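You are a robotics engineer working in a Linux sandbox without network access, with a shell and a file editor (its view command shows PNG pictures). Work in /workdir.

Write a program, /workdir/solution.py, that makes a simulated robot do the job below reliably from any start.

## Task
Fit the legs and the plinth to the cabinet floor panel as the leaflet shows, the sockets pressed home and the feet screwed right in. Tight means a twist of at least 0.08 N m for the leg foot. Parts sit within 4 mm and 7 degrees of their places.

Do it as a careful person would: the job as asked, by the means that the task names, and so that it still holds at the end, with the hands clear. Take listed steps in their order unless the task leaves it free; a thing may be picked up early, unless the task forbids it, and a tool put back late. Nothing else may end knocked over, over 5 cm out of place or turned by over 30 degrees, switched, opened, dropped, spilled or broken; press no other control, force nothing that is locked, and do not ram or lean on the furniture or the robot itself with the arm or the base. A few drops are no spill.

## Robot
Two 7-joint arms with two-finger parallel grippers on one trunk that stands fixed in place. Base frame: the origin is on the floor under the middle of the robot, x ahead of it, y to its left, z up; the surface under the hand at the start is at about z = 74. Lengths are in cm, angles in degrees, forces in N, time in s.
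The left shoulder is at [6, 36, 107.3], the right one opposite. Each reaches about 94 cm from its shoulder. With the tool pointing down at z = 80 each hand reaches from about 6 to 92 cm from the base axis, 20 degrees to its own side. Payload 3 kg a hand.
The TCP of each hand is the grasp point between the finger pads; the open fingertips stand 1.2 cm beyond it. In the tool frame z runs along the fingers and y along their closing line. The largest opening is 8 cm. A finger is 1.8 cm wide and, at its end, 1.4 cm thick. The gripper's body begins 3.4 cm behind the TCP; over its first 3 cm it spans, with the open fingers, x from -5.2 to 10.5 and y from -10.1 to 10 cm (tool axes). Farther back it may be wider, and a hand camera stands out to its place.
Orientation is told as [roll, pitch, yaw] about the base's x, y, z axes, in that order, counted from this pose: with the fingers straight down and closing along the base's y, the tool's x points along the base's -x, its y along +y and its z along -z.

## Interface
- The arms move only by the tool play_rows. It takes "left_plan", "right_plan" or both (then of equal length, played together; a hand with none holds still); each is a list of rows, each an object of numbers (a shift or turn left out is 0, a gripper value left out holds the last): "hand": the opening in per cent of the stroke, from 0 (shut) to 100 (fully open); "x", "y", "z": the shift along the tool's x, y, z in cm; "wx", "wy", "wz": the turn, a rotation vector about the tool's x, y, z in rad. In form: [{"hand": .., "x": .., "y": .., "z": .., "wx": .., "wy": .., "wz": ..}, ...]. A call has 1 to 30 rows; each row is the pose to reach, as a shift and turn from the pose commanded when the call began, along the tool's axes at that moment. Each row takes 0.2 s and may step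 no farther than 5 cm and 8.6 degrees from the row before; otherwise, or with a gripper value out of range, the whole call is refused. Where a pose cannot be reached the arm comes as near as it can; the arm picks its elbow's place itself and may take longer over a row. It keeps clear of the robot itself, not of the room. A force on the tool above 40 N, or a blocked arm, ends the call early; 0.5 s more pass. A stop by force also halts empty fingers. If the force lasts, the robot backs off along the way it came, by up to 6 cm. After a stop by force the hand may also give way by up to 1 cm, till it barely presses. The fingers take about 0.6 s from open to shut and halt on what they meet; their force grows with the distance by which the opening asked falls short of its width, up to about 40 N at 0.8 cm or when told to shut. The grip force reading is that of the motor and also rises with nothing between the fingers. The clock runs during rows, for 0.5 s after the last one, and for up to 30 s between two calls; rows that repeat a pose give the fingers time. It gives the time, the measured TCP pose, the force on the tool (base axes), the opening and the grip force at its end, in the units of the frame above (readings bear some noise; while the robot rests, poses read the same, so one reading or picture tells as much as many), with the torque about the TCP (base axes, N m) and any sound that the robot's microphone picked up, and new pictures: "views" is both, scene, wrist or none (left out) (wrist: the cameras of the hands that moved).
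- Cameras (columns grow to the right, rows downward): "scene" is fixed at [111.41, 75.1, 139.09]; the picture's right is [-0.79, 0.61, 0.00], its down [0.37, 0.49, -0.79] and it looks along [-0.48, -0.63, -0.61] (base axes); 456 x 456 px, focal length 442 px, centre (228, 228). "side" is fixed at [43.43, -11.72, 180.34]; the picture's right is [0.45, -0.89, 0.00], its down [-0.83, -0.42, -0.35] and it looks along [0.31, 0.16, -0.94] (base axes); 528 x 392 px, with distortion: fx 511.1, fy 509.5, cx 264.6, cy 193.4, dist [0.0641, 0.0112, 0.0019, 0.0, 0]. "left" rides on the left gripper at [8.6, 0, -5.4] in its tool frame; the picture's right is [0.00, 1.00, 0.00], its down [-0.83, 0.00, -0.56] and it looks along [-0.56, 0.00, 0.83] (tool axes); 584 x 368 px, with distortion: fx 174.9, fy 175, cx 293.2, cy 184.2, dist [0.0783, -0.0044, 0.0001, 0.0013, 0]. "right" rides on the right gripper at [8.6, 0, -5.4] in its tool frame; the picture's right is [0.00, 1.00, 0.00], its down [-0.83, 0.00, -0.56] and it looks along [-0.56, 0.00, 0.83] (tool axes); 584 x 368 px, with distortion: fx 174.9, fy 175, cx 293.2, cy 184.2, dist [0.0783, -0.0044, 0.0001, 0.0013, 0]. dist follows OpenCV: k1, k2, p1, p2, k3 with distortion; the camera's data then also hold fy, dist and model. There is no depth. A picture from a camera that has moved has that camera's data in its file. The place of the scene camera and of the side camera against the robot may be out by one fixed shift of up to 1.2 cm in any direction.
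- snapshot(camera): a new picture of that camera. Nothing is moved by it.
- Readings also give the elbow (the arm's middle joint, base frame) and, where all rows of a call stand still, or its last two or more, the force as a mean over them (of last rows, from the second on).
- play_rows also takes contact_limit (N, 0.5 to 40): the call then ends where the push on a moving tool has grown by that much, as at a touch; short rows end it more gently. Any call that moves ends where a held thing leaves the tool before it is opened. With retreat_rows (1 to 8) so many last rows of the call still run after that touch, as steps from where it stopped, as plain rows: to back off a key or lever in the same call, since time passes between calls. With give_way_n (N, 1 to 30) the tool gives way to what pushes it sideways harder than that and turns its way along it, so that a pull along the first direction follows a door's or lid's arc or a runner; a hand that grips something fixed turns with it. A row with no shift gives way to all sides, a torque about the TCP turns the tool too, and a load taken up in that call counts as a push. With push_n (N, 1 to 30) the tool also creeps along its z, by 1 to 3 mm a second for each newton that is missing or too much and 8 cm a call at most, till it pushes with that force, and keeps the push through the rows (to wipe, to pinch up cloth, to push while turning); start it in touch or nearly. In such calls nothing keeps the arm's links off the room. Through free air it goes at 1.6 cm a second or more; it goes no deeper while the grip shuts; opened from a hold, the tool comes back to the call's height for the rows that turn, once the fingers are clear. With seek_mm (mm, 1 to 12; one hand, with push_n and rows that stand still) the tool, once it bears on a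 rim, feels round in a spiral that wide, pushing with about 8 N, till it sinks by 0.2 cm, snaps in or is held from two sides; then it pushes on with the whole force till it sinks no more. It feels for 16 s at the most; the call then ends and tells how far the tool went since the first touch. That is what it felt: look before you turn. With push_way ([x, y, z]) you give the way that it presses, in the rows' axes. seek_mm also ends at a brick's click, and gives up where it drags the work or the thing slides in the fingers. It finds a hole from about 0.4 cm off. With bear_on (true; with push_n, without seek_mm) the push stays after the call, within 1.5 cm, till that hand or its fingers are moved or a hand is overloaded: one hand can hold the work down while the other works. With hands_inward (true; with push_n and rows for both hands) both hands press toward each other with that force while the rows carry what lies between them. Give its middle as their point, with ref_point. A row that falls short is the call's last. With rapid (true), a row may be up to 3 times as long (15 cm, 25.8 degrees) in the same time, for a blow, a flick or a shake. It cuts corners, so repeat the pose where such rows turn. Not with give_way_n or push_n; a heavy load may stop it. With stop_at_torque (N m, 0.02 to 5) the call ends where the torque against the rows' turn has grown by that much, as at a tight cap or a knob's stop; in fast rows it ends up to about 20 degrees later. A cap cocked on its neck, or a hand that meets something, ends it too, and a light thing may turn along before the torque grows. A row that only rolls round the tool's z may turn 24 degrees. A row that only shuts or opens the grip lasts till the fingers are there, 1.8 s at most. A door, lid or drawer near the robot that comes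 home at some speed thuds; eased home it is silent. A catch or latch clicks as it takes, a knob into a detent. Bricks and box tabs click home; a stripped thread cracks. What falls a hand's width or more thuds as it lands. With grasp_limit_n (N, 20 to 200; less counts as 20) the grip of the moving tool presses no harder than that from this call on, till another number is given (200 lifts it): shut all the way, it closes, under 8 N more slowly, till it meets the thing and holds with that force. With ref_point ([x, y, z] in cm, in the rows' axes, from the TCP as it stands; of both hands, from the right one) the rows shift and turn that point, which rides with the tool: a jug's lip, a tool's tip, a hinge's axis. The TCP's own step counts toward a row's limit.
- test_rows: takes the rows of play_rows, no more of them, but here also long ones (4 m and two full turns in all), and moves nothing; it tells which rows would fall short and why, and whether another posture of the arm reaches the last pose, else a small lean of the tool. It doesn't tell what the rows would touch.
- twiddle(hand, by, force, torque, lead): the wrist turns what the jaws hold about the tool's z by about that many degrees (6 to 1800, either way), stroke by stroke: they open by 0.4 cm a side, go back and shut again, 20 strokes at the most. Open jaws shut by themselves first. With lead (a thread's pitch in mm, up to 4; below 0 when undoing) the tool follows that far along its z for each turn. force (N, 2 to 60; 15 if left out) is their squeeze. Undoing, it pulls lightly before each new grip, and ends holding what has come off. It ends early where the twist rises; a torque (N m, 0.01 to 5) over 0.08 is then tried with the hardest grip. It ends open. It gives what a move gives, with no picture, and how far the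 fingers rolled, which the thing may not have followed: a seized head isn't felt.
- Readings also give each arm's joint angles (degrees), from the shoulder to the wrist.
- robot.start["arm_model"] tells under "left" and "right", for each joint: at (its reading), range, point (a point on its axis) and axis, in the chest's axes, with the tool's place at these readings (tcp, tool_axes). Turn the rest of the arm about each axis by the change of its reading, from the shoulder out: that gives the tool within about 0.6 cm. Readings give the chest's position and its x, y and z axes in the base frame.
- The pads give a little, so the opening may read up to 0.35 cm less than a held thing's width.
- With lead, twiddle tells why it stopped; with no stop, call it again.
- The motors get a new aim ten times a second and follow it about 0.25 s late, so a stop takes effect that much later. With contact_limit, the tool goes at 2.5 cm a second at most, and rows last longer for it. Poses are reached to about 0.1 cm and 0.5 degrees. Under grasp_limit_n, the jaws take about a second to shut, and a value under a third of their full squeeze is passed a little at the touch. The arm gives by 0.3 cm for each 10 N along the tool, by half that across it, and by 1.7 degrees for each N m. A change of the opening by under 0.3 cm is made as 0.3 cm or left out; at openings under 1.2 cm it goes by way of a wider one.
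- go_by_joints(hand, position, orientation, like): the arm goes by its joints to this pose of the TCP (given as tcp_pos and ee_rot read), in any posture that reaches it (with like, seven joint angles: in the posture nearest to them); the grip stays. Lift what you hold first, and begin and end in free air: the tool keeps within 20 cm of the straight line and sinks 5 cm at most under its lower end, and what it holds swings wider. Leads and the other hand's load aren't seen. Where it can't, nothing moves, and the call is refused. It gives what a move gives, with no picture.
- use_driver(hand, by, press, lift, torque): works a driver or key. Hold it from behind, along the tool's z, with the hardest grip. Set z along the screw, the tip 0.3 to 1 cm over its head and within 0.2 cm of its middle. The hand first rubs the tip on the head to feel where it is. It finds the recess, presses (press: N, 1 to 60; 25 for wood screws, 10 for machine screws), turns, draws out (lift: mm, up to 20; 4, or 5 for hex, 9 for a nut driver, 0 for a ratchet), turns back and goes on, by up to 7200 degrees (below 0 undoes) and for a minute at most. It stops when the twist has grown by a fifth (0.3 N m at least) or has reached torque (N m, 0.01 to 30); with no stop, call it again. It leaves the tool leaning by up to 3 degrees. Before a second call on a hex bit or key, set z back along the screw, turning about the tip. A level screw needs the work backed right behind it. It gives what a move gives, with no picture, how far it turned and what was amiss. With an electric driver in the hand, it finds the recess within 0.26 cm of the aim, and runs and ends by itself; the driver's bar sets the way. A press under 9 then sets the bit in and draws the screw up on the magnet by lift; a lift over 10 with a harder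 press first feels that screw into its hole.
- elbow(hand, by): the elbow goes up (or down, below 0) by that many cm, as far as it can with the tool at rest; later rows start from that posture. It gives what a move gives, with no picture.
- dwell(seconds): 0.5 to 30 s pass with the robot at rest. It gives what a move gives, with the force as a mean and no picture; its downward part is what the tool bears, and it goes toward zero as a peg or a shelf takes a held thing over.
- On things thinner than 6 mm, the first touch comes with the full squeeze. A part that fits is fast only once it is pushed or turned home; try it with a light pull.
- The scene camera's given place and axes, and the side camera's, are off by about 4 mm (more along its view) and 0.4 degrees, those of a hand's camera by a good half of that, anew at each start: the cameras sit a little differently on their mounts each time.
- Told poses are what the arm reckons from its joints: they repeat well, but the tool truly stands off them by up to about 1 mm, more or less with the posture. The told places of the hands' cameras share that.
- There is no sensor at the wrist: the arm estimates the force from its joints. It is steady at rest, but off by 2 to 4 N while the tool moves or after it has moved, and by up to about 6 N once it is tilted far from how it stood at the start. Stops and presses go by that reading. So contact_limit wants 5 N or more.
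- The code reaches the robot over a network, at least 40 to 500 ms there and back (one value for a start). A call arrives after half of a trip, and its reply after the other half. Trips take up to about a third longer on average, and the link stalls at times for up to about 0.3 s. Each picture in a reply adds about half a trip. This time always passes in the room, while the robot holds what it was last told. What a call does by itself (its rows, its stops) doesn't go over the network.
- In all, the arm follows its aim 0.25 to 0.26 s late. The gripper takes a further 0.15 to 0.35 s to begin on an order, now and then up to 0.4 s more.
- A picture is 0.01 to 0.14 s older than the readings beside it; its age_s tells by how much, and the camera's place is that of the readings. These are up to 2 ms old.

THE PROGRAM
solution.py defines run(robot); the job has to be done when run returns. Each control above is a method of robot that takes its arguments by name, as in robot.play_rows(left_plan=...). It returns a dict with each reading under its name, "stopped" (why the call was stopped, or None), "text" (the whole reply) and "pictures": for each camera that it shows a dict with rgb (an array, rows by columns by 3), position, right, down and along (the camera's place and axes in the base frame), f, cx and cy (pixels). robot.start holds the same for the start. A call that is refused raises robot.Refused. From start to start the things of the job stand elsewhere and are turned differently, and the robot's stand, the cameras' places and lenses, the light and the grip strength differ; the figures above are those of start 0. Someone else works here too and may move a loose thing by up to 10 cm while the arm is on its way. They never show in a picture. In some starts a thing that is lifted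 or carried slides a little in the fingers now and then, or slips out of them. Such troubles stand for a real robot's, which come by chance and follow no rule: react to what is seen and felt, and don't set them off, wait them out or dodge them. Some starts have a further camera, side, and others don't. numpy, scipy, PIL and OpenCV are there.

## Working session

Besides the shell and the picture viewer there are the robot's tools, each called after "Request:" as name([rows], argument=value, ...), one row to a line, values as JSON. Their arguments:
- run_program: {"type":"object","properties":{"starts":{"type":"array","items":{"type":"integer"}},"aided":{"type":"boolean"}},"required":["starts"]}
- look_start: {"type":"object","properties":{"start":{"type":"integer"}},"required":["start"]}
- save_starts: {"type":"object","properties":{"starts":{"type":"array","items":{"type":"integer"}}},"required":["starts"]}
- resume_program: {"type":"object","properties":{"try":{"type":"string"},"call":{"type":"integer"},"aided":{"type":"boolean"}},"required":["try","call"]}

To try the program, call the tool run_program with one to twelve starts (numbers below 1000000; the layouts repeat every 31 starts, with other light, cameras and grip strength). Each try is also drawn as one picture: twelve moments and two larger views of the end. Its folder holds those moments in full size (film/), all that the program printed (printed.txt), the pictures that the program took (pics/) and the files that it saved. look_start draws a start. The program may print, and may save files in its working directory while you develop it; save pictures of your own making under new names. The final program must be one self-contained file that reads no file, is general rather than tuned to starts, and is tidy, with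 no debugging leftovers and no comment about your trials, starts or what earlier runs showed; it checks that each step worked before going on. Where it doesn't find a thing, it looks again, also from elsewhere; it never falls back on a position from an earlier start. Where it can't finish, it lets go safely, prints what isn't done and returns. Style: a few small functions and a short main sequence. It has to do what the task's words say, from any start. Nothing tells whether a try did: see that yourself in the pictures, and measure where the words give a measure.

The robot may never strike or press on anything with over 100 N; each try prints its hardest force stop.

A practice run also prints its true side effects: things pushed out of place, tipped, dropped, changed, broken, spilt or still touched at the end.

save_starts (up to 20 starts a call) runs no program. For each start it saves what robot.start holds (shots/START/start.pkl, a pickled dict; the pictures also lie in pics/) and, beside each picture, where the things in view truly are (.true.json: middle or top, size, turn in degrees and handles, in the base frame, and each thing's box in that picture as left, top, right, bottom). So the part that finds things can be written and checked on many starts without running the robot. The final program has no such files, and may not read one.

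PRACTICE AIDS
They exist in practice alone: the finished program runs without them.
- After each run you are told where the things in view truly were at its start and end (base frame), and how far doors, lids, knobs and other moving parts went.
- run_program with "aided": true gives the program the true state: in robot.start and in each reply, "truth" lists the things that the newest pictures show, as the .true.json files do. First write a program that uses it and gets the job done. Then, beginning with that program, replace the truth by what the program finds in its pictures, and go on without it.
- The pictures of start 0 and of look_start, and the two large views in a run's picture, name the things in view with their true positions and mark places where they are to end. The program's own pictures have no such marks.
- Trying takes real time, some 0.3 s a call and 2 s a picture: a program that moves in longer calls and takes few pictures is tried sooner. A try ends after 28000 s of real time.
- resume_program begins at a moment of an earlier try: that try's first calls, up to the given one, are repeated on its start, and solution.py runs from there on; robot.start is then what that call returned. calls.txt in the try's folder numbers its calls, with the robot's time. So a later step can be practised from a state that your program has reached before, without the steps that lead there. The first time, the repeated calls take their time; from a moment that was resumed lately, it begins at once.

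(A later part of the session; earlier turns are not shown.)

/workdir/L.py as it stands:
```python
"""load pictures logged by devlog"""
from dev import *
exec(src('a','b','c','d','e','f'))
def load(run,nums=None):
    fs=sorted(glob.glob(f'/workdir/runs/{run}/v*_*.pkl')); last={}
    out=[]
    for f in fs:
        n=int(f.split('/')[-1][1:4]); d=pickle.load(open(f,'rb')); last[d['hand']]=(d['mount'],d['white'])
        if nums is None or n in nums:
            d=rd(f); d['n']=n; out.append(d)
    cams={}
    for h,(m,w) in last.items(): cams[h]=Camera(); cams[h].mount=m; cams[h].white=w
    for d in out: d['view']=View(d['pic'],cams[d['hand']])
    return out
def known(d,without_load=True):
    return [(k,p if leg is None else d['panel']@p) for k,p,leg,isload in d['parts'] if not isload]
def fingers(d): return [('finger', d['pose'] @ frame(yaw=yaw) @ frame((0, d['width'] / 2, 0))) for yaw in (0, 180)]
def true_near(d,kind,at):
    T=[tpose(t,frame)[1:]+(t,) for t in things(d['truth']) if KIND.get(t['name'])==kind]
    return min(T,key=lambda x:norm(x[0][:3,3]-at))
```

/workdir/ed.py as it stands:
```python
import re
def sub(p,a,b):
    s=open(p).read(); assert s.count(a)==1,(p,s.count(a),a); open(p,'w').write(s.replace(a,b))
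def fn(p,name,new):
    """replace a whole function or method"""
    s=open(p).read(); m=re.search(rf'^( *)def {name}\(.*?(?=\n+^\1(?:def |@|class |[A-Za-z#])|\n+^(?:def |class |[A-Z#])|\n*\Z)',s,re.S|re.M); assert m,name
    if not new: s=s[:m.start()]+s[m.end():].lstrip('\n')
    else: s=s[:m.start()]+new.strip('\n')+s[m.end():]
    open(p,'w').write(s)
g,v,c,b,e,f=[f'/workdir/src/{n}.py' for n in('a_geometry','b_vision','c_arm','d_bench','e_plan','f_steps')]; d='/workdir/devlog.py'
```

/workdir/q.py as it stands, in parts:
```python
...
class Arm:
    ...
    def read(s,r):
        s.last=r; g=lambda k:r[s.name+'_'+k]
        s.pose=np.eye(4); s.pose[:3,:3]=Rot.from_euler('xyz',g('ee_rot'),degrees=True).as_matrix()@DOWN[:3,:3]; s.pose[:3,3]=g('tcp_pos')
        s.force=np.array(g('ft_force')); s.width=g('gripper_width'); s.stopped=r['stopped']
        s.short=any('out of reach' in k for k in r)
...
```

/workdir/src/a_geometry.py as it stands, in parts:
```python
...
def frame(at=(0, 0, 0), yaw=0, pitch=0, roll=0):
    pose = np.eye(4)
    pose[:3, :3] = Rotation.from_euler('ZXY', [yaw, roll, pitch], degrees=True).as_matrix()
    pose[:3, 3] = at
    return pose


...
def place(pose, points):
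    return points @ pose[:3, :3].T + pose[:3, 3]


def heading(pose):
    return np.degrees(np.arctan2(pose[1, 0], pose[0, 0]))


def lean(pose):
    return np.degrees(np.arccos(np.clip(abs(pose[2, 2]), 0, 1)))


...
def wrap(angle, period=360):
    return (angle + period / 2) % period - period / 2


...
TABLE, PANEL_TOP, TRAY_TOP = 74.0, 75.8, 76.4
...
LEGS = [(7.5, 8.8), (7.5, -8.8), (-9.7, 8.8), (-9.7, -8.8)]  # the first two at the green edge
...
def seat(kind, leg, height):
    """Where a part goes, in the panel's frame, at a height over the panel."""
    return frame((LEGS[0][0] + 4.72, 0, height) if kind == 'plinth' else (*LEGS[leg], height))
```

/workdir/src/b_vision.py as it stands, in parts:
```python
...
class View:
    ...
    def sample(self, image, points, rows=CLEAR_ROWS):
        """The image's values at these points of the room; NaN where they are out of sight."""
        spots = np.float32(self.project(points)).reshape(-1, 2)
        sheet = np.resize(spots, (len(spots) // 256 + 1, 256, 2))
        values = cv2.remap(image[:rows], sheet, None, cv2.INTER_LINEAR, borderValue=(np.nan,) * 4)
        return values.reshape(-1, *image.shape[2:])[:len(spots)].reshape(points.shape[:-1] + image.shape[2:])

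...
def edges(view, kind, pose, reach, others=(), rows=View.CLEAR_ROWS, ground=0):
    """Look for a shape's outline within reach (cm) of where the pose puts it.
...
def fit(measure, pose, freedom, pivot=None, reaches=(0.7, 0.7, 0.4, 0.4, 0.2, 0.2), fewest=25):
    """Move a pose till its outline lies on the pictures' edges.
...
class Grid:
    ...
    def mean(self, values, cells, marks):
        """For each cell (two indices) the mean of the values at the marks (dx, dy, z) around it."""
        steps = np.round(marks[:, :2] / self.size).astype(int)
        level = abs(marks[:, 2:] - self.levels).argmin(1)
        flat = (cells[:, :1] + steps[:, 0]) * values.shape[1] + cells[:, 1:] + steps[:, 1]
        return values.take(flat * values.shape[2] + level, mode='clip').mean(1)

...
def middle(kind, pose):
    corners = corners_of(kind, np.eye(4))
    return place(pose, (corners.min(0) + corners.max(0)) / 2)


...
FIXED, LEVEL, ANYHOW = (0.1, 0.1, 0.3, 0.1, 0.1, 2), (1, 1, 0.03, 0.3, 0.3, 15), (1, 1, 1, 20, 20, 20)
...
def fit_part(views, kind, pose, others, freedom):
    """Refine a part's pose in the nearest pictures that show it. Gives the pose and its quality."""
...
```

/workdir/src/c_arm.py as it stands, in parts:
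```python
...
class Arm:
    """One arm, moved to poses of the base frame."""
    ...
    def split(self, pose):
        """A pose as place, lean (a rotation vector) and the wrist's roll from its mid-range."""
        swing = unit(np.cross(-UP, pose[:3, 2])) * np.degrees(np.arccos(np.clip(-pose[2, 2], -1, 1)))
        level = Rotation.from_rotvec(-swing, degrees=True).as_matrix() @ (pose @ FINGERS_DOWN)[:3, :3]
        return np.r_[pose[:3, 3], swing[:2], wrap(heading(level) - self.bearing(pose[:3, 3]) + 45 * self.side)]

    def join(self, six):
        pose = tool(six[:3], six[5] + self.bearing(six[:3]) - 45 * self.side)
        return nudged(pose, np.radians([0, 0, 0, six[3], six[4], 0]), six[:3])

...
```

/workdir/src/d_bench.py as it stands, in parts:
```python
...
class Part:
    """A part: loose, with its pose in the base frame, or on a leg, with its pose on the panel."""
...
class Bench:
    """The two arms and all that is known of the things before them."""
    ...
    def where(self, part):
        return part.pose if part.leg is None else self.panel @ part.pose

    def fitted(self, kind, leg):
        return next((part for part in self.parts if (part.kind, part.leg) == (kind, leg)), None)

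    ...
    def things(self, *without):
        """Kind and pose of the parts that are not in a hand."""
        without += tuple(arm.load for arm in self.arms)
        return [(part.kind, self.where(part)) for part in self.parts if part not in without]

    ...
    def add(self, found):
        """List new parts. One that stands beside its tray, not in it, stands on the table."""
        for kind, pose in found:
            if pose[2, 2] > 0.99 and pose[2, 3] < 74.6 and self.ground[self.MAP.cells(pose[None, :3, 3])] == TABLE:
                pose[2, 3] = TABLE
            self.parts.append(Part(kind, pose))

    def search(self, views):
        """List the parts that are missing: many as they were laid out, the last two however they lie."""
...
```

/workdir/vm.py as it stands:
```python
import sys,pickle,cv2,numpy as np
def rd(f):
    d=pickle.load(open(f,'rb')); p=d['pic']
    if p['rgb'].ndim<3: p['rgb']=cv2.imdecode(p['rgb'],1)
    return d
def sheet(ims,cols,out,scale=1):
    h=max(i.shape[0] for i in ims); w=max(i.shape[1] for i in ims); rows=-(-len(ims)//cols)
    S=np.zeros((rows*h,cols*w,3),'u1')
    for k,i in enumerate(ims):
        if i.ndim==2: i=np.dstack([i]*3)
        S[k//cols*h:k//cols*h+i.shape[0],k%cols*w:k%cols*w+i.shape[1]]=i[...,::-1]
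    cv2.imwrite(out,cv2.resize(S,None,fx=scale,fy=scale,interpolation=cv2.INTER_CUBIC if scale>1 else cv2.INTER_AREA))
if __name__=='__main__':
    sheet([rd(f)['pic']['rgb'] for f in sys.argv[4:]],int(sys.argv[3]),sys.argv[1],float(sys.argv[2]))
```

View /workdir/o.png

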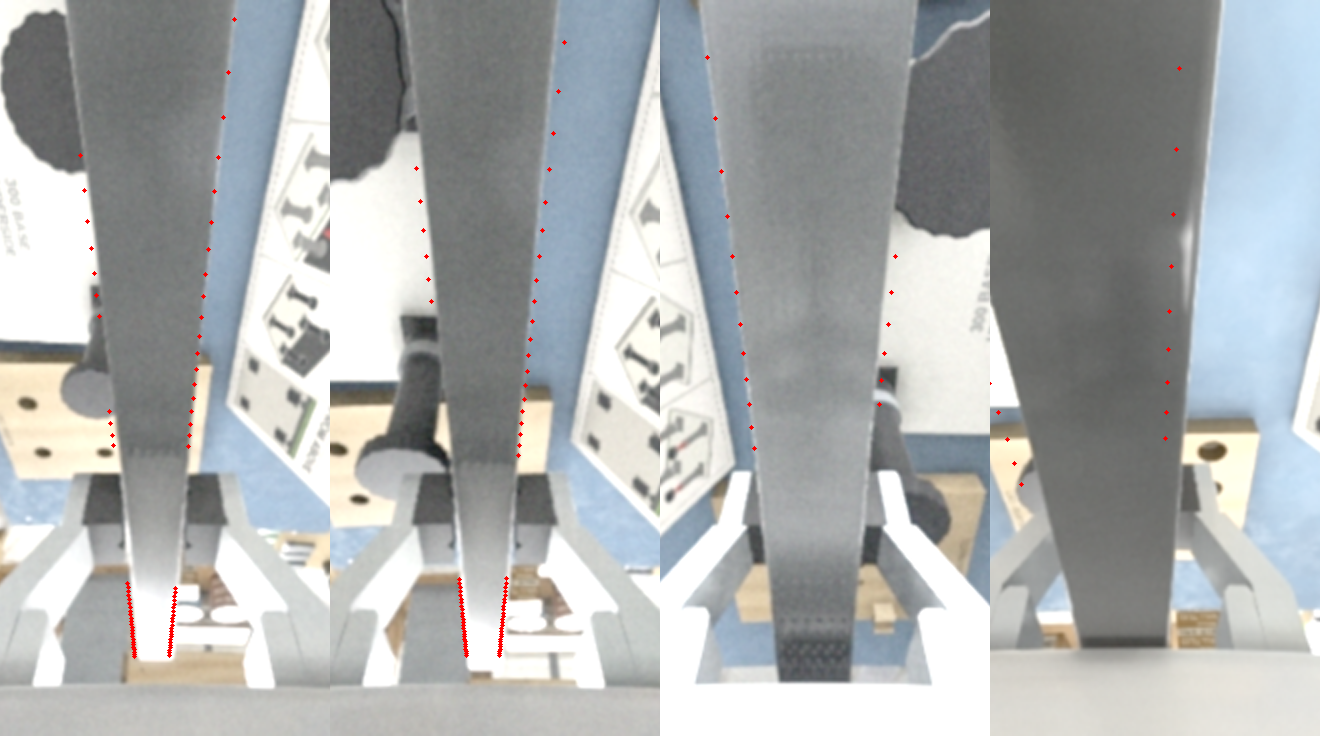

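```bash
cd /workdir && cat dev.py | head -60 && cat > h24.py <<'EOF'
"""plinth in hand: slide and tilt from the width of its top"""
from L import *
from scipy.stats import theilslopes
def ridge(view, plinth, tcp, dbg=None):
    eye = place(inv(plinth), view.eye)
    ys = np.linspace(place(inv(plinth), tcp)[1], eye[1], 30)
    xs = np.arange(0.2, 1.5, 0.01)
    spots = np.array([[[(side * x, y, 14.5) for x in xs] for y in ys] for side in (1, -1)])
    cues = view.sample(view.cues, place(plinth, spots), 222)
    pixel = norm(spots[0,:,0]-eye,axis=1)/view.focus[0]
    change = norm(np.diff(cues, axis=2), axis=-1) * (pixel/0.01)[:,None]
    ok = ~np.isnan(change).any((0, 2))
    first = (change > TH).argmax(2)
    # climb to the peak
    idx = np.array([[f + np.argmax(c[f:f + int(2.5*p/0.01)+1]) for f, c, p in zip(F, C, pixel)] for F, C in zip(first, change)])
    width = xs[idx].sum(0) + 0.01
    ok &= (first > 0).all(0)
    pts = eye + (np.c_[0 * ys, ys, 0 * ys + 14.5] - eye) * (1.6 / width)[:, None]
    pts = pts[ok]
    if len(pts) < 5: return np.nan, np.nan, len(pts), np.nan
    slope, cut = theilslopes(pts[:, 2], pts[:, 1] - ys[0], method='joint')[:2]
    return 14.5 - cut, np.degrees(np.arctan(slope)), len(pts), np.median(abs(pts[:,2]-cut-slope*(pts[:,1]-ys[0])))
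for f in sorted(glob.glob('runs/02[1-8]*/v*_line_up.pkl')):
    d=pickle.load(open(f,'rb'))
    if d['load']!='plinth': continue
    run=f.split('/')[1]; n=int(f.split('/')[-1][1:4]); d=load(run,[n])[0]; v=d['view']; before=d['pose']@d['held']
    t=true_near(d,'plinth',before[:3,3])[1]
    out=[]
    for TH in (.02,.035,.06): out.append('%.2f %5.1f n%d r%.2f'%ridge(v,before,d['pose'][:3,3]))
    print(run,n,'true dz %.2f dy %.2f tilt %s lean %.1f |'%((middle('plinth',before)-t['centre'])[2],(middle('plinth',before)-t['centre'])[1],t['tilt'],lean(before)),' | '.join(out))
EOF
time python3 h24.py
```

```text
"""offline helpers"""
import glob,pickle,sys,time
from vm import rd,sheet
import numpy as np
np.set_printoptions(precision=2,suppress=True,linewidth=190)
def src(*names):
    return '\n\n'.join(open(f).read() for n in names for f in sorted(glob.glob(f'/workdir/src/{n}_*.py')))
KIND={'leg socket':'socket','leg tube':'tube','plinth clip':'clip','leg foot':'foot','plinth':'plinth','cabinet floor panel':'panel'}
MID={'socket':(0,0,.75),'tube':(0,0,5.8),'clip':(.86,0,.7),'foot':(0,0,1.75),'plinth':(-.45,0,7.25),'panel':(0,0,-.9)}
def things(T): return (T['things'] if isinstance(T,dict) else T) or []
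def tpose(t,frame):
    k=KIND[t['name']]; return k,frame(t['centre'],t['yaw']+90)@frame(-np.array(MID[k]))
def alltruth(ds,frame):
    out=[]
    for d in ds:
        for t in things(d['truth']):
            out=[u for u in out if np.linalg.norm(np.array(u['centre'])-t['centre'])>1]+[t]
    return [tpose(t,frame)+(t,) for t in out if t['name'] in KIND]
import cv2
def overlay(view,E,centre,half=70,z=3,gain=.6):
    u=view.project(np.array(centre,float)); x0,y0=(u-half).astype(int)
    im=(np.clip(view.rgb*gain,0,1)**.7*255).astype('u1')
    im=cv2.warpAffine(im,np.array([[z,0,-x0*z],[0,z,-y0*z]],float),(2*half*z,2*half*z),flags=cv2.INTER_CUBIC)
    for p,n,o,px,st in E:
        for a,b,s in zip(view.project(p),view.project(p+n*o[:,None]),st):
            cv2.circle(im,tuple(((a-[x0,y0])*z).round().astype(int)),1,(255,0,0),-1)
            if s>.5: cv2.circle(im,tuple(((b-[x0,y0])*z).round().astype(int)),1,(0,255,0),-1)
    return im
021_start14 94 true dz -1.13 dy -0.19 tilt 2 lean 2.5 | -1.37  -3.3 n13 r0.03 | -1.40  -3.2 n13 r0.04 | -1.18  -1.0 n13 r0.03
021_start14 95 true dz -1.02 dy -0.07 tilt 0 lean 0.3 | -1.49  -4.6 n13 r0.04 | -1.19  -1.8 n13 r0.03 | -0.99   0.0 n12 r0.01
021_start5 95 true dz 0.00 dy 0.13 tilt 2 lean 2.2 | -0.62  -5.6 n8 r0.07 | 0.06   0.5 n8 r0.01 | 0.06   0.5 n8 r0.01
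021_start5 96 true dz -0.12 dy 0.08 tilt 0 lean 0.4 | 0.03   0.8 n8 r0.01 | -0.08   0.0 n8 r0.01 | -0.08   0.0 n8 r0.00
021_start9 113 true dz -0.02 dy -0.20 tilt 2 lean 2.2 | -1.88 -16.1 n8 r0.21 | 0.08   0.0 n8 r0.02 | -0.86  -7.6 n8 r0.08
021_start9 114 true dz -0.07 dy -0.23 tilt 0 lean 0.0 | -0.20  -2.4 n7 r0.01 | -0.90  -8.0 n8 r0.09 | -0.92  -8.2 n8 r0.10
024_start13 92 true dz -0.03 dy -0.18 tilt 2 lean 2.2 | -0.09  -5.9 n10 r0.46 | -0.07  -1.9 n11 r0.04 | 0.17   0.5 n11 r0.02
024_start13 93 true dz -0.09 dy -0.17 tilt 0 lean 0.1 | -0.43 -13.8 n11 r0.43 | 0.05  -0.9 n11 r0.06 | -0.30  -3.8 n11 r0.08
024_start16 96 true dz 0.01 dy 0.02 tilt 2 lean 2.1 | 0.30   1.1 n9 r0.01 | 0.20   0.5 n9 r0.01 | 0.22   0.7 n9 r0.01
024_start16 97 true dz 0.06 dy -0.01 tilt 0 lean 0.2 | -0.12  -2.2 n9 r0.03 | 0.14   0.0 n9 r0.03 | 0.11   0.0 n9 r0.02
024_start19 132 true dz 0.01 dy 0.02 tilt 2 lean 2.1 | -1.65 -13.9 n10 r0.14 | 0.02   0.0 n10 r0.02 | -0.01   0.0 n10 r0.01
024_start19 133 true dz 0.08 dy 0.03 tilt 0 lean 0.2 | -1.72 -15.7 n10 r0.29 | -0.00  -0.7 n10 r0.01 | 0.07   0.0 n10 r0.02
024_start3 97 true dz -0.07 dy -0.05 tilt 2 lean 1.6 | -0.57  -5.0 n9 r0.08 | 0.09   0.6 n9 r0.01 | 0.08   0.6 n9 r0.01
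024_start3 98 true dz -0.03 dy -0.00 tilt 0 lean 0.2 | -0.36  -3.3 n9 r0.02 | 0.04   0.0 n9 r0.01 | 0.01   0.0 n9 r0.01
027_start311 146 true dz -0.05 dy -0.03 tilt 2 lean 2.1 | -1.29 -12.0 n10 r0.16 | -0.05  -0.9 n10 r0.02 | 0.04   0.0 n10 r0.01
027_start311 147 true dz -0.05 dy -0.03 tilt 0 lean 0.2 | -1.47 -13.4 n10 r0.18 | -0.02  -0.7 n10 r0.01 | -0.02  -0.5 n10 r0.02
027_start314 130 true dz -0.05 dy -0.07 tilt 0 lean 0.5 | 4.92   1.8 n7 r0.72 | 0.48   0.0 n11 r0.46 | -0.02   0.0 n11 r0.02
027_start314 131 true dz -0.11 dy -0.08 tilt 0 lean 0.2 | 5.15  -9.2 n5 r0.15 | -4.03 -32.6 n10 r0.42 | 0.02   0.0 n10 r0.02
027_start316 99 true dz -0.03 dy 0.10 tilt 2 lean 2.1 | -0.31  -3.7 n11 r0.04 | 0.07   0.0 n11 r0.02 | 0.14   0.7 n11 r0.02
027_start316 100 true dz 0.04 dy 0.21 tilt 0 lean 0.2 | -0.58  -7.1 n10 r0.11 | 0.02  -0.9 n10 r0.01 | 0.11   0.0 n10 r0.00
027_start321 94 true dz -0.06 dy 0.04 tilt 2 lean 2.2 | 1.85  -7.7 n9 r1.37 | 0.04   0.0 n10 r0.03 | 0.12   0.7 n10 r0.01
027_start321 95 true dz -0.00 dy 0.10 tilt 0 lean 0.2 | 5.38   6.2 n8 r1.23 | 0.09   0.0 n10 r0.06 | -0.11  -1.0 n10 r0.01
027_start322 155 true dz -0.02 dy -0.02 tilt 0 lean 0.3 | -1.12 -36.4 n9 r1.15 | 0.13   0.6 n10 r0.03 | 0.03   0.0 n10 r0.02
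027_start322 156 true dz -0.01 dy -0.02 tilt 0 lean 0.4 | 5.41   0.8 n8 r0.43 | 0.32  -1.4 n10 r0.44 | -0.07  -0.9 n10 r0.01
027_start325 94 true dz 0.01 dy 0.07 tilt 0 lean 0.2 | 2.37 -19.5 n6 r0.42 | -0.41  -3.9 n9 r0.10 | 0.01   0.0 n9 r0.00
027_start325 95 true dz -0.04 dy 0.06 tilt 0 lean 0.1 | -0.43 -31.0 n7 r0.16 | -1.73 -14.4 n9 r0.11 | -0.01  -0.2 n9 r0.01
028_start328 113 true dz 2.63 dy -0.05 tilt 0 lean 0.4 | nan   nan n2 rnan | nan   nan n4 rnan | 2.76   0.0 n7 r0.07
028_start328 114 true dz 2.44 dy -1.93 tilt 16 lean 0.3 | 2.73  -4.9 n7 r0.56 | 3.09  18.0 n8 r0.02 | 3.00  17.5 n9 r0.01
028_start328 115 true dz 2.32 dy -1.27 tilt 9 lean 2.0 | 3.23  -1.6 n9 r1.13 | 3.12  13.6 n10 r0.06 | 3.07  13.6 n10 r0.06
028_start328 116 true dz 2.43 dy -1.29 tilt 10 lean 0.2 | 2.77  -6.0 n8 r0.19 | 3.13  13.2 n10 r0.02 | 2.81  11.1 n10 r0.03
028_start328 117 true dz 2.51 dy 0.17 tilt 3 lean 1.9 | 1.68 -17.1 n9 r0.37 | 2.63  -2.9 n10 r0.04 | 2.69  -2.1 n10 r0.04
028_start328 118 true dz 2.52 dy 0.09 tilt 2 lean 0.4 | 4.41  10.1 n7 r0.76 | 2.82  -2.0 n8 r0.05 | 2.67  -3.2 n10 r0.06
028_start328 135 true dz -0.02 dy -0.03 tilt 4 lean 4.0 | 0.42  20.9 n8 r0.75 | 0.22  -0.5 n12 r0.03 | 0.15   0.0 n12 r0.04
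028_start328 136 true dz -0.14 dy 0.01 tilt 0 lean 0.1 | 8.20 -19.3 n7 r1.92 | -0.06   1.8 n12 r0.08 | -0.08   1.0 n12 r0.01
028_start330 114 true dz -0.06 dy 0.10 tilt 0 lean 0.2 | -0.66  -7.3 n9 r0.04 | 0.09  -0.2 n9 r0.02 | -0.12  -1.8 n10 r0.02
028_start330 115 true dz -0.01 dy 0.07 tilt 0 lean 0.4 | 2.24   9.8 n9 r0.96 | 0.00  -0.9 n10 r0.01 | -0.01  -0.9 n11 r0.02
028_start331 96 true dz 0.03 dy 0.02 tilt 2 lean 1.9 | -1.14 -36.8 n10 r0.83 | 0.05  -1.5 n11 r0.05 | 0.09  -0.8 n11 r0.03
028_start331 97 true dz -0.08 dy 0.09 tilt 0 lean 0.1 | 0.68 -13.6 n10 r0.99 | -0.19  -3.1 n11 r0.02 | 0.14   0.0 n11 r0.02
028_start332 96 true dz -0.06 dy 0.08 tilt 2 lean 2.0 | 5.38   0.0 n7 r0.31 | 0.81  -0.9 n11 r0.84 | 0.15   1.0 n11 r0.01
028_start332 97 true dz 0.07 dy 0.07 tilt 0 lean 0.3 | nan   nan n4 rnan | 1.08  -0.9 n9 r0.68 | 0.11   0.0 n10 r0.02
028_start333 94 true dz -0.05 dy 0.07 tilt 0 lean 0.1 | -0.22  -3.3 n11 r0.04 | 0.14   0.0 n11 r0.02 | 0.13   0.0 n11 r0.00
028_start333 95 true dz -0.05 dy 0.00 tilt 0 lean 0.1 | -0.15  -2.6 n11 r0.04 | -0.17  -2.4 n11 r0.01 | -0.08  -1.6 n11 r0.05
028_start334 92 true dz 0.06 dy 0.22 tilt 0 lean 0.3 | 3.47 -17.3 n9 r1.81 | 0.19   0.0 n10 r0.07 | 0.24   0.9 n11 r0.01
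028_start334 93 true dz 0.04 dy 0.14 tilt 0 lean 0.2 | -1.22 -34.1 n8 r0.78 | -1.99 -19.4 n11 r0.13 | 0.13   0.6 n11 r0.02
real	0m3.464s
user	0m2.354s
sys	0m0.608s
```

```bash
cd /workdir && cat > h24.py <<'EOF'
"""plinth in hand: slide and tilt from the width of its top"""
from L import *
def plinth_top(view):
    downs = np.linspace(-0.9, 0.2, 23)
    ends = np.array(list(itertools.product(np.arange(0.05, 0.65, 0.004), np.arange(0.05, 0.35, 0.004))))
    rays = np.stack(np.broadcast_arrays(np.linspace(*ends.T, len(downs)), downs[:, None], 1), -1)
    widths = 0
    for side in (1, -1):
        outer, inner = (view.sample(view.cues, place(view.pose, (rays + (step, 0, 0)) * (side, 1, 1))) for step in (0.004, -0.004))
        rise = norm(outer - inner, axis=-1)
        widths += ends[((rise/(rise+K)).mean(0)-PEN*ends.sum(1)).argmax()]
    return place(view.pose, np.c_[(0, 0), downs[[0, -1]], (1, 1)] * 1.6 / widths[:, None])
def meas(v,before,tcp):
    a,b=place(inv(before),plinth_top(v)); y=place(inv(before),tcp)[1]; s=(a-b)[2]/(a-b)[1]
    return 14.5-(b[2]+s*(y-b[1])),np.degrees(np.arctan(s))
R=[]
for f in sorted(glob.glob('runs/02[1-8]*/v*_line_up.pkl')):
    d=pickle.load(open(f,'rb'))
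    if d['load']!='plinth': continue
    run=f.split('/')[1]; n=int(f.split('/')[-1][1:4]); d=load(run,[n])[0]; v=d['view']; before=d['pose']@d['held']
    t=true_near(d,'plinth',before[:3,3])[1]
    out=[];r=[]
    for K,PEN in ((.05,0),(.05,.2),(.15,.1)): m=meas(v,before,d['pose'][:3,3]); out.append('%5.2f %5.1f'%m); r+=[m[0]-(middle('plinth',before)-t['centre'])[2],m[1]]
    if 'start328' not in run: R.append(r)
    if 'start328' in run or max(map(abs,r[::2]))>.3: print(run,n,'true dz %.2f dy %.2f tilt %s lean %.1f |'%((middle('plinth',before)-t['centre'])[2],(middle('plinth',before)-t['centre'])[1],t['tilt'],lean(before)),' | '.join(out))
R=np.array(R); print(len(R),R.mean(0),R.std(0),abs(R).max(0))
EOF
time python3 h24.py
```

```text
027_start311 146 true dz -0.05 dy -0.03 tilt 2 lean 2.1 |  0.77   6.9 |  0.84   7.4 |  0.77   6.9
027_start316 100 true dz 0.04 dy 0.21 tilt 0 lean 0.2 |  0.50   7.7 |  0.08  -0.3 |  0.50   7.7
027_start321 94 true dz -0.06 dy 0.04 tilt 2 lean 2.2 |  0.36   2.2 |  0.36   2.2 |  0.10   0.7
028_start328 113 true dz 2.63 dy -0.05 tilt 0 lean 0.4 |  1.64   1.8 |  2.77  -0.1 |  1.52   0.9
028_start328 114 true dz 2.44 dy -1.93 tilt 16 lean 0.3 |  1.56   9.5 |  1.56   9.5 |  1.50   9.2
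028_start328 115 true dz 2.32 dy -1.27 tilt 9 lean 2.0 |  1.68   5.9 |  1.77   6.4 |  1.68   5.9
028_start328 116 true dz 2.43 dy -1.29 tilt 10 lean 0.2 |  0.81   3.4 |  0.81   3.4 |  0.81   3.4
028_start328 117 true dz 2.51 dy 0.17 tilt 3 lean 1.9 |  2.48  -3.3 |  2.78  -1.4 |  1.37  -1.5
028_start328 118 true dz 2.52 dy 0.09 tilt 2 lean 0.4 |  0.33  -3.7 |  0.33  -3.7 |  0.33  -3.7
028_start328 135 true dz -0.02 dy -0.03 tilt 4 lean 4.0 |  0.09   0.3 |  0.09   0.3 |  0.09   0.3
028_start328 136 true dz -0.14 dy 0.01 tilt 0 lean 0.1 | -0.29  -3.1 | -0.29  -3.1 | -0.29  -3.1
028_start330 115 true dz -0.01 dy 0.07 tilt 0 lean 0.4 |  0.38   4.9 |  0.59   6.2 |  0.38   4.9
028_start331 96 true dz 0.03 dy 0.02 tilt 2 lean 1.9 | -1.58 -10.9 | -1.58 -10.9 | -1.49 -10.4
028_start332 97 true dz 0.07 dy 0.07 tilt 0 lean 0.3 | -0.54   0.7 |  0.02  -0.5 |  0.27   1.3
028_start333 95 true dz -0.05 dy 0.00 tilt 0 lean 0.1 | -0.84  -2.2 |  0.12  -0.1 | -0.84  -2.2
36 [0.05 0.98 0.12 0.46 0.07 0.81] [0.38 2.91 0.34 2.51 0.35 2.85] [ 1.61 10.91  1.61 10.91  1.52 10.41]
real	0m12.733s
user	0m10.528s
sys	0m2.655s
```

```bash
cd /workdir && python3 - <<'EOF'
s=open('h24.py').read()
a=s.index('def plinth_top'); b=s.index('def meas')
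s=s[:a]+'''from scipy.stats import siegelslopes
def plinth_top(view):
    rights, downs = np.arange(0.05, 0.7, 0.002), np.linspace(-0.9, 0.2, 40)
    rays = np.stack(np.broadcast_arrays(rights, downs[:, None], 1), -1)
    widths = 0
    for side in (1, -1):
        cues = ndimage.gaussian_filter1d(view.sample(view.cues, place(view.pose, rays * (side, 1, 1))), PEN, 1, order=1)
        rise = norm(cues, axis=-1)
        first = ((rise > K) & (rise > np.roll(rise, -1, 1))).argmax(1)
        widths += np.polyval(siegelslopes(rights[first], downs), downs[[0, -1]])
    return place(view.pose, np.c_[(0, 0), downs[[0, -1]], (1, 1)] * 1.6 / widths[:, None])
'''+s[b:]
s=s.replace('((.05,0),(.05,.2),(.15,.1))','((.008,2),(.011,2),(.015,2),(.008,3),(.02,1))')
open('h24.py','w').write(s)
EOF
time python3 h24.py
```

```text
021_start9 113 true dz -0.02 dy -0.20 tilt 2 lean 2.2 | -18.87 -69.6 | -14.42 -64.1 | -10.09 -55.2 | -10.44 -56.1 | -8.84 -51.6
021_start9 114 true dz -0.07 dy -0.23 tilt 0 lean 0.0 | -12.74 -61.3 | -8.25 -49.7 | -9.04 -52.1 | -11.05 -57.5 | -10.10 -55.2
024_start13 92 true dz -0.03 dy -0.18 tilt 2 lean 2.2 |  0.10  -0.2 |  0.34   1.4 |  0.22   0.8 |  0.21   0.7 |  0.20   0.7
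024_start13 93 true dz -0.09 dy -0.17 tilt 0 lean 0.1 | -0.02  -1.1 |  0.07  -0.4 |  0.31   1.4 |  0.05  -0.5 |  0.28   1.2
027_start314 130 true dz -0.05 dy -0.07 tilt 0 lean 0.5 | -0.70  -6.3 | -0.07  -0.5 | -0.04  -0.3 | -0.02  -0.1 | -0.02  -0.1
027_start314 131 true dz -0.11 dy -0.08 tilt 0 lean 0.2 | -0.61  -6.3 | -0.10  -1.0 |  0.03   0.0 | -0.12  -1.2 | -0.06  -0.6
027_start322 156 true dz -0.01 dy -0.02 tilt 0 lean 0.4 | -1.31 -15.1 |  0.05  -0.0 |  0.09   0.3 |  0.07   0.2 |  0.10   0.4
027_start325 95 true dz -0.04 dy 0.06 tilt 0 lean 0.1 | -1.16 -10.7 |  0.00  -0.1 |  0.00  -0.1 |  0.01  -0.1 |  0.00  -0.1
028_start328 113 true dz 2.63 dy -0.05 tilt 0 lean 0.4 |  2.83  -0.7 |  2.61  -2.0 |  2.72  -0.9 |  2.55  -2.4 |  2.72  -0.9
028_start328 114 true dz 2.44 dy -1.93 tilt 16 lean 0.3 |  2.81  16.2 |  2.85  16.5 |  2.83  16.4 |  2.85  16.6 |  2.84  16.4
028_start328 115 true dz 2.32 dy -1.27 tilt 9 lean 2.0 |  2.69  10.5 |  2.68  10.8 |  2.69  10.9 |  2.73  11.2 |  2.81  11.6
028_start328 116 true dz 2.43 dy -1.29 tilt 10 lean 0.2 |  2.99  11.9 |  2.87  11.4 |  2.84  11.2 |  2.91  11.7 |  2.91  11.6
028_start328 117 true dz 2.51 dy 0.17 tilt 3 lean 1.9 |  2.69  -2.5 |  2.61  -3.1 |  2.46  -4.1 |  2.68  -2.5 |  2.40  -4.5
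028_start328 118 true dz 2.52 dy 0.09 tilt 2 lean 0.4 |  2.58  -3.9 |  2.60  -3.6 |  2.70  -2.8 |  2.59  -3.8 |  2.66  -3.1
028_start328 135 true dz -0.02 dy -0.03 tilt 4 lean 4.0 |  0.18   0.1 |  0.19  -0.2 |  0.14   0.1 |  0.18  -0.1 |  0.24  -0.7
028_start328 136 true dz -0.14 dy 0.01 tilt 0 lean 0.1 | -0.04   1.0 |  0.14  -0.8 |  0.16  -1.0 |  0.08  -0.3 |  0.31  -2.0
028_start332 97 true dz 0.07 dy 0.07 tilt 0 lean 0.3 | -1.76 -19.7 |  0.10  -0.2 |  0.06  -0.5 | -0.01  -1.1 |  0.11  -0.1
36 [-1.02 -5.87 -0.58 -3.42 -0.46 -3.05 -0.56 -3.52 -0.46 -3.08] [ 3.67 15.1   2.7  13.09  2.2  12.3   2.46 12.95  2.18 12.22] [18.85 69.64 14.39 64.07 10.07 55.19 10.98 57.48 10.03 55.15]
real	0m2.186s
user	0m2.117s
sys	0m0.232s
```

```bash
cd /workdir && python3 - <<'EOF'
from L import *
ims=[]
for run,n in (('021_start9',113),('021_start9',114),('028_start331',96),('028_start332',97)):
    d=load(run,[n])[0]; v=d['view']
    ims.append((np.clip(v.rgb*.7,0,1)**.6*255).astype('u1')[:,130:450]); print(d['held'].round(2))
sheet(ims,4,'o.png',1)
EOF
```

```text
[[-0.    1.   -0.09  1.09]
 [ 1.    0.    0.   -0.  ]
 [ 0.   -0.09 -1.   11.93]
 [ 0.    0.    0.    1.  ]]
[[-0.    1.   -0.09  1.09]
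 [ 1.    0.    0.   -0.  ]
 [ 0.   -0.09 -1.   11.93]
 [ 0.    0.    0.    1.  ]]
[[-0.    1.    0.    0.  ]
 [ 1.    0.    0.    0.  ]
 [ 0.    0.   -1.   11.97]
 [ 0.    0.    0.    1.  ]]
[[-0.    1.    0.   -0.03]
 [ 1.    0.    0.    0.  ]
 [ 0.    0.   -1.   11.9 ]
 [ 0.    0.    0.    1.  ]]
```

View /workdir/o.png

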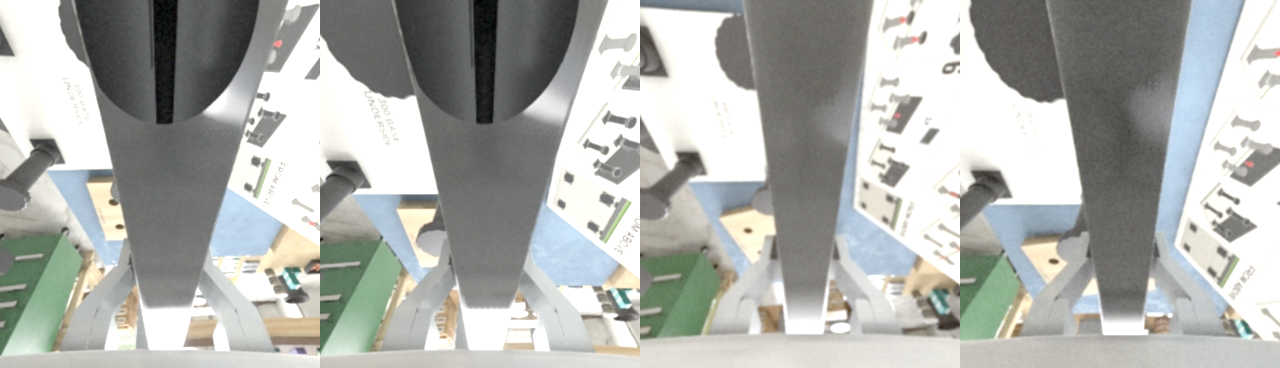

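```bash
cd /workdir && sed -i 's/np.linspace(-0.9, 0.2, 40)/np.linspace(-0.28, 0.22, 40)/' h24.py && python3 h24.py; python3 - <<'EOF'
import re,glob,numpy as np
R=[]
for f in sorted(glob.glob('/workdir/runs/02[4-8]*/log.txt')):
    for l in open(f):
        m=re.search(r'follow_panel v(\d+) q([\d.]+) err\[(.*?)\] yaw(\S+)',l)
        if m:
            e=np.array(m[3].split(),float); R.append((f.split('/')[-2],int(m[1]),float(m[2]),np.hypot(*e[:2]),float(m[4])))
q=np.array([r[2:] for r in R]); print(len(R),np.percentile(q[:,0],[1,5,10,25,50]),np.percentile(q[:,1],[50,90,99]),np.percentile(abs(q[:,2]),[50,90,99]))
for r in R:
    if r[3]>.33 or abs(r[4])>.7: print(r[0],r[1],r[2],round(r[3],2),r[4],end=' | ')
EOF
```

```text
027_start321 95 true dz -0.00 dy 0.10 tilt 0 lean 0.2 |  0.43   2.8 |  0.06   0.2 |  0.06   0.2 |  0.03   0.0 | -0.06  -0.6
028_start328 113 true dz 2.63 dy -0.05 tilt 0 lean 0.4 |  2.87  -0.2 |  3.01   2.5 |  3.05   3.0 |  3.03   2.7 |  3.04   2.8
028_start328 114 true dz 2.44 dy -1.93 tilt 16 lean 0.3 |  3.13  18.4 |  2.97  17.4 |  2.94  17.2 |  2.95  17.3 |  2.95  17.3
028_start328 115 true dz 2.32 dy -1.27 tilt 9 lean 2.0 |  2.69  10.2 |  2.87  12.8 |  2.90  13.2 |  2.85  12.7 |  3.17  15.1
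028_start328 116 true dz 2.43 dy -1.29 tilt 10 lean 0.2 |  3.20  14.1 |  3.18  14.0 |  3.11  13.5 |  3.18  13.9 |  3.15  13.8
028_start328 117 true dz 2.51 dy 0.17 tilt 3 lean 1.9 |  2.79  -1.0 |  2.80  -0.7 |  2.86   0.6 |  2.91   1.2 |  2.79  -0.2
028_start328 118 true dz 2.52 dy 0.09 tilt 2 lean 0.4 |  2.79  -1.9 |  2.71  -2.7 |  2.83  -1.0 |  2.70  -2.6 |  2.68  -2.8
028_start328 135 true dz -0.02 dy -0.03 tilt 4 lean 4.0 |  0.65  -4.0 |  0.42  -2.1 |  0.14   0.1 |  0.25  -0.7 |  0.03   1.0
028_start328 136 true dz -0.14 dy 0.01 tilt 0 lean 0.1 |  0.15  -0.8 |  0.03   0.1 | -0.14   1.5 | -0.15   1.6 |  0.06   0.0
028_start330 115 true dz -0.01 dy 0.07 tilt 0 lean 0.4 |  0.34   1.8 |  0.33   1.7 |  0.14   0.2 |  0.39   2.2 |  0.25   1.1
028_start333 95 true dz -0.05 dy 0.00 tilt 0 lean 0.1 |  0.32   1.2 | -0.04  -1.4 | -0.99  -8.1 | -0.07  -1.6 | -0.95  -7.8
36 [ 0.09 -0.03  0.08 -0.1   0.04 -0.4   0.07 -0.16  0.04 -0.34] [0.13 0.97 0.09 0.71 0.18 1.43 0.1  0.77 0.18 1.38] [0.43 2.82 0.34 2.01 0.95 8.08 0.41 2.21 0.9  7.78]
968 [0.39 0.82 0.84 0.89 0.93] [0.10367968 0.18713567 0.33791174] [0.3   0.5   0.833]
024_start10 76 0.9 0.11 0.8 | 024_start10 88 0.92 0.33 0.4 | 024_start10 89 0.74 0.35 0.2 | 024_start13 93 0.97 0.18 -0.8 | 024_start16 33 0.98 0.06 -0.8 | 024_start16 37 0.96 0.24 -1.0 | 024_start3 33 0.94 0.11 -0.9 | 027_start314 53 0.28 1.21 -0.5 | 027_start322 135 0.39 0.91 5.3 | 027_start322 136 0.34 0.91 5.3 | 028_start328 37 0.56 0.35 1.7 | 028_start328 110 0.69 0.6 2.5 | 028_start328 113 0.66 0.45 2.4 | 028_start328 114 0.73 0.35 2.0 | 028_start328 115 0.68 0.29 1.5 | 028_start330 49 0.39 0.84 1.5 | 028_start331 86 0.9 0.35 0.1 | 
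```

```bash
cd /workdir && python3 - <<'EOF'
from ed import *
fn(b,'follow_panel','''
    def follow_panel(self, views, hiding=()):
        """Refine the panel's pose by its holes and sockets; gives how well they were met."""
        def measure(panel, reach):
            standing = [(part.kind, panel @ part.pose) for part in self.parts if part.leg is not None]
            return [edges(view, 'socket' if self.fitted('socket', leg) else 'holes', at, reach,
                          [other for other in standing if norm(other[1] - at) > 0.1] + list(hiding), ground=PANEL_TOP)
                    for view in views for leg in range(4) for at in [panel @ seat('socket', leg, 0)]]
        panel, quality = None, 0
        for turn, (x, y) in [(0, (0, 0)), *itertools.product((3, -3, 6, -6), LEGS)]:  # work on a leg may swing it
            if quality < 0.8:
                start = self.panel @ frame((x, y, 0), turn) @ frame((-x, -y, 0))
                found = fit(measure, start, (0.5, 0.5, 0.01, 0, 0, 2))
                panel, quality = found if panel is None or found[1] > quality + 0.03 else (panel, quality)
        if quality > 0.5:
            self.panel = panel
        return quality
''')
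EOF
grep -n "follow_panel(" src/*.py
cat > h25.py <<'EOF'
"""follow_panel on logged views with low quality"""
from L import *
import re
for f in sorted(glob.glob('/workdir/runs/02[4-8]*/log.txt')):
    run=f.split('/')[-2]; seen=set()
    for l in open(f):
        m=re.search(r'follow_panel v(\d+) q([\d.]+) err\[(.*?)\] yaw(\S+)',l)
        if m and float(m[2])<.8 and m[1] not in seen:
            seen.add(m[1]); d=load(run,[int(m[1])])[0]
            if d['tag']=='look_from': continue
            B=Bench.__new__(Bench); B.panel=d['panel']; B.parts=[]
            for k,p,leg,l_ in d['parts']:
                q=Part(k,p); q.leg=leg; B.parts.append(q)
            t0=time.time(); q=B.follow_panel([d['view']],[(d['load'],d['pose']@d['held'])] if d['load'] else []); T,t=true_near(d,'panel',B.panel[:3,3])
            print(run,m[1],d['tag'],d['load'],'was',m[2],m[3],m[4],'now %.2f'%q,(B.panel-T)[:2,3],'%.1f'%wrap(heading(B.panel)-heading(T)),'%.1fs'%(time.time()-t0))
EOF
python3 h25.py
```

```text
src/d_bench.py:123:    def follow_panel(self, views, hiding=()):
src/d_bench.py:148:                if self.follow_panel(views) > 0.6:
src/d_bench.py:155:        if part.leg is not None and self.follow_panel(views) < 0.4:
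src/d_bench.py:185:        if self.follow_panel([view]) > 0.45 and self.sits(part, [view]) > 0.5:
src/f_steps.py:80:        if bench.follow_panel([view], hiding) < 0.5:
024_start10 66 line_up tube was 0.79  0.1  0.  -0.  0.6 now 0.87 [0.05 0.06] 0.5 0.1s
024_start10 89 inspect None was 0.74  0.3   0.18 -0.   0.2 now 0.94 [0.26 0.15] 0.2 0.1s
024_start12 37 inspect None was 0.56 -0.12  0.11 -0.   0.7 now 0.92 [-0.06 -0.09] 0.3 0.0s
024_start12 40 line_up tube was 0.04 -0.12  0.11 -0.   0.7 now 0.08 [-0.12  0.11] 0.7 0.9s
024_start13 52 inspect None was 0.77  0.13  0.17 -0.   0.2 now 0.79 [0.11 0.15] 0.3 1.0s
024_start13 57 inspect None was 0.79  0.15  0.15 -0.   0.1 now 0.84 [0.11 0.12] 0.1 0.1s
026_start4 55 inspect None was 0.79  0.02  0.02 -0.   0.3 now 0.84 [-0.2  -0.23] -1.2 0.1s
026_start6 104 inspect None was 0.77 0.02 0.02 0.   -0.2 now 0.77 [0.02 0.02] -0.2 0.8s
027_start311 74 inspect None was 0.72  0.14  0.05 -0.   -0.1 now 0.72 [0.14 0.05] -0.1 0.8s
027_start311 88 inspect None was 0.71  0.02  0.02 -0.   -0.2 now 0.71 [0.02 0.02] -0.2 0.9s
027_start314 53 inspect None was 0.28  1.13 -0.43  0.   -0.5 now 0.97 [ 0.26 -0.04] -0.9 0.3s
027_start314 58 line_up tube was 0.04  0.1 -0.1  0.  -0.6 now 0.56 [0.89 0.86] 5.3 0.8s
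027_start321 40 line_up tube was 0.00  0.16 -0.01  0.   -0.6 now 0.00 [ 0.16 -0.01] -0.6 0.8s
027_start322 72 line_up tube was 0.00  0.05  0.02 -0.   0.5 now 0.00 [0.05 0.02] 0.5 0.8s
027_start322 135 inspect None was 0.39  0.62 -0.67  0.   5.3 now 0.96 [-0.04 -0.06] -0.3 0.6s
027_start322 136 approach None was 0.34  0.62 -0.67  0.   5.3 now 0.86 [-0.12  0.19] -0.2 1.2s
027_start325 40 line_up tube was 0.00 -0.02  0.05  0.   -0.3 now 0.00 [-0.02  0.05] -0.3 0.8s
028_start328 37 line_up socket was 0.56 -0.09 -0.34 -0.   1.7 now 0.99 [ 0.01 -0.17] 0.6 0.2s
028_start328 59 line_up tube was 0.00  0.03 -0.21 -0.   -0.2 now 0.24 [ 0.03 -0.21] -0.2 0.8s
028_start328 110 inspect None was 0.69 -0.38  0.46  0.   2.5 now 0.91 [0.03 0.02] -0.1 0.7s
028_start328 113 line_up plinth was 0.66 -0.36  0.27  0.   2.4 now 0.86 [ 0.01 -0.19] -0.2 0.8s
028_start328 114 line_up plinth was 0.73 -0.31  0.17  0.   2.0 now 0.86 [ 0.01 -0.21] -0.2 0.8s
028_start328 115 line_up plinth was 0.68 -0.28  0.08  0.   1.5 now 0.85 [-0.02 -0.26] -0.4 0.8s
028_start330 49 inspect None was 0.39  0.84  0.08 -0.   1.5 now 0.73 [ 0.3  -0.29] 2.5 0.6s
028_start331 21 inspect None was 0.79  0.11 -0.07 -0.   -0.6 now 0.79 [ 0.11 -0.07] -0.6 0.3s
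028_start331 33 inspect None was 0.79  0.22 -0.22 -0.   0.6 now 0.96 [ 0.11 -0.12] -0.0 0.2s
028_start331 68 line_up clip was 0.78  0.01 -0.12 -0.01 0.3 now 0.78 [ 0.01 -0.12] 0.3 1.3s
028_start333 40 line_up tube was 0.00  0.08 -0.05  0.   -0.5 now 0.00 [ 0.08 -0.05] -0.5 0.8s
028_start333 59 inspect None was 0.77  0.1  -0.02  0.   -0.7 now 0.77 [ 0.1  -0.02] -0.7 0.9s
```

```bash
cd /workdir && python3 - <<'EOF'
from ed import *
fn(b,'follow_panel','''
    def follow_panel(self, views, hiding=()):
        """Refine the panel's pose by its holes and sockets; gives how well they were met."""
        def measure(panel, reach):
            standing = [(part.kind, panel @ part.pose) for part in self.parts if part.leg is not None]
            return [edges(view, 'socket' if self.fitted('socket', leg) else 'holes', at, reach,
                          [other for other in standing if norm(other[1] - at) > 0.1] + list(hiding), ground=PANEL_TOP)
                    for view in views for leg in range(4) for at in [panel @ seat('socket', leg, 0)]]

        def swung(turn, x, y):
            start = self.panel @ frame((x, y, 0), turn) @ frame((-x, -y, 0))
            return fit(measure, start, (0.5, 0.5, 0.01, 0, 0, 2))
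        panel, quality = swung(0, 0, 0)
        if quality < 0.75:  # work on a leg may have swung the panel round it
            other = max((swung(turn, *leg) for turn in (3, -3, 6, -6) for leg in LEGS), key=lambda found: found[1])
            panel, quality = other if other[1] > 0.83 else (panel, quality)
        if quality > 0.5:
            self.panel = panel
        return quality
''')
EOF
python3 h25.py | awk '{print $1,$2,$3,$6,$(NF-6),$(NF-5),$(NF-4),$(NF-3),$(NF-2),$(NF-1)}' | grep -E "328|322|330|314|start4 "
cat > h26.py <<'EOF'
"""clip heading on its tube"""
from L import *
def go(run,nums):
    ds=load(run,nums); d=ds[-1]; B=Bench.__new__(Bench); B.panel=d['panel']; B.parts=[]; arm=Arm.__new__(Arm); arm.load=None; B.arms=[arm]
    for k,p,leg,l in d['parts']:
        q=Part(k,p); q.leg=leg; B.parts.append(q)
    V=[x['view'] for x in ds]; B.follow_panel(V)
    for c in B.parts:
        if c.kind=='clip' and c.leg is not None:
            s=np.array([fit_part(V,'clip',B.where(c)@frame(yaw=y),B.things(c),FIXED)[1] for y in range(0,360,15)])
            print(run,nums[0],len(nums),c.leg,'at0 %.2f best other %.2f @%d'%(s[0],s[1:].max(),wrap(15+15*s[1:].argmax())))
go('028_start328',list(range(119,129)))
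for f in sorted(glob.glob('runs/02[4-8]*')):
    run=f.split('/')[1]; fs=sorted(glob.glob(f+'/v*_*.pkl'))
    if 'plinth 0' not in open(f+'/log.txt').read(): continue
    ns=[int(x.split('/')[-1][1:4]) for x in fs]
    k=max(n for n,x in zip(ns,fs) if 'approach' in x)
    go(run,list(range(k-10,k-1)))
EOF
python3 h26.py
```

```text
026_start4 55 inspect 0.79 0.3 now 0.79 [0.02 0.02] 0.3
027_start314 53 inspect 0.28 now 0.97 [ 0.26 -0.04] -0.9
027_start314 58 line_up 0.04 now 0.04 [ 0.1 -0.1] -0.6
027_start322 72 line_up 0.00 0.5 now 0.00 [0.05 0.02] 0.5
027_start322 135 inspect 0.39 5.3 now 0.96 [-0.05 -0.03] -0.5
027_start322 136 approach 0.34 5.3 now 0.86 [-0.12 0.19] -0.2
028_start328 37 line_up 0.56 now 0.99 [ 0.01 -0.17] 0.6
028_start328 59 line_up 0.00 now 0.00 [ 0.03 -0.21] -0.2
028_start328 110 inspect 0.69 2.5 now 0.91 [0.03 0.02] -0.1
028_start328 113 line_up 0.66 now 0.86 [ 0.01 -0.19] -0.2
028_start328 114 line_up 0.73 now 0.86 [ 0.01 -0.21] -0.2
028_start328 115 line_up 0.68 1.5 now 0.85 [-0.02 -0.26] -0.4
028_start330 49 inspect 0.39 1.5 now 0.39 [0.84 0.08] 1.5
028_start328 119 10 1 at0 0.44 best other 0.59 @-45
028_start328 119 10 0 at0 0.48 best other 0.58 @45
024_start13 81 9 0 at0 0.60 best other 0.55 @-30
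024_start13 81 9 1 at0 0.49 best other 0.49 @-45
024_start16 85 9 1 at0 0.67 best other 0.62 @-45
024_start16 85 9 0 at0 0.71 best other 0.68 @-30
024_start19 121 9 0 at0 0.65 best other 0.61 @-15
024_start19 121 9 1 at0 0.71 best other 0.62 @-15
024_start3 86 9 1 at0 0.63 best other 0.59 @-15
024_start3 86 9 0 at0 0.67 best other 0.60 @-15
027_start311 135 9 1 at0 0.65 best other 0.58 @-15
027_start311 135 9 0 at0 0.65 best other 0.57 @15
027_start314 119 9 1 at0 0.57 best other 0.50 @-15
027_start314 119 9 0 at0 0.60 best other 0.52 @15
027_start316 88 9 1 at0 0.62 best other 0.58 @15
027_start316 88 9 0 at0 0.68 best other 0.62 @15
027_start321 83 9 1 at0 0.56 best other 0.54 @15
027_start321 83 9 0 at0 0.66 best other 0.60 @15
027_start322 144 9 0 at0 0.60 best other 0.59 @15
027_start322 144 9 1 at0 0.59 best other 0.52 @-15
027_start325 83 9 1 at0 0.63 best other 0.63 @-15
027_start325 83 9 0 at0 0.74 best other 0.67 @-15
028_start328 124 9 1 at0 0.46 best other 0.59 @-45
028_start328 124 9 0 at0 0.54 best other 0.70 @-105
028_start330 103 9 1 at0 0.61 best other 0.54 @-15
028_start330 103 9 0 at0 0.74 best other 0.66 @15
028_start331 85 9 1 at0 0.55 best other 0.52 @15
028_start331 85 9 0 at0 0.66 best other 0.60 @-15
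028_start332 85 9 1 at0 0.64 best other 0.60 @15
028_start332 85 9 0 at0 0.68 best other 0.66 @15
028_start333 83 9 1 at0 0.64 best other 0.58 @-15
028_start333 83 9 0 at0 0.70 best other 0.64 @15
028_start334 81 9 0 at0 0.70 best other 0.68 @-15
028_start334 81 9 1 at0 0.61 best other 0.60 @-15
```

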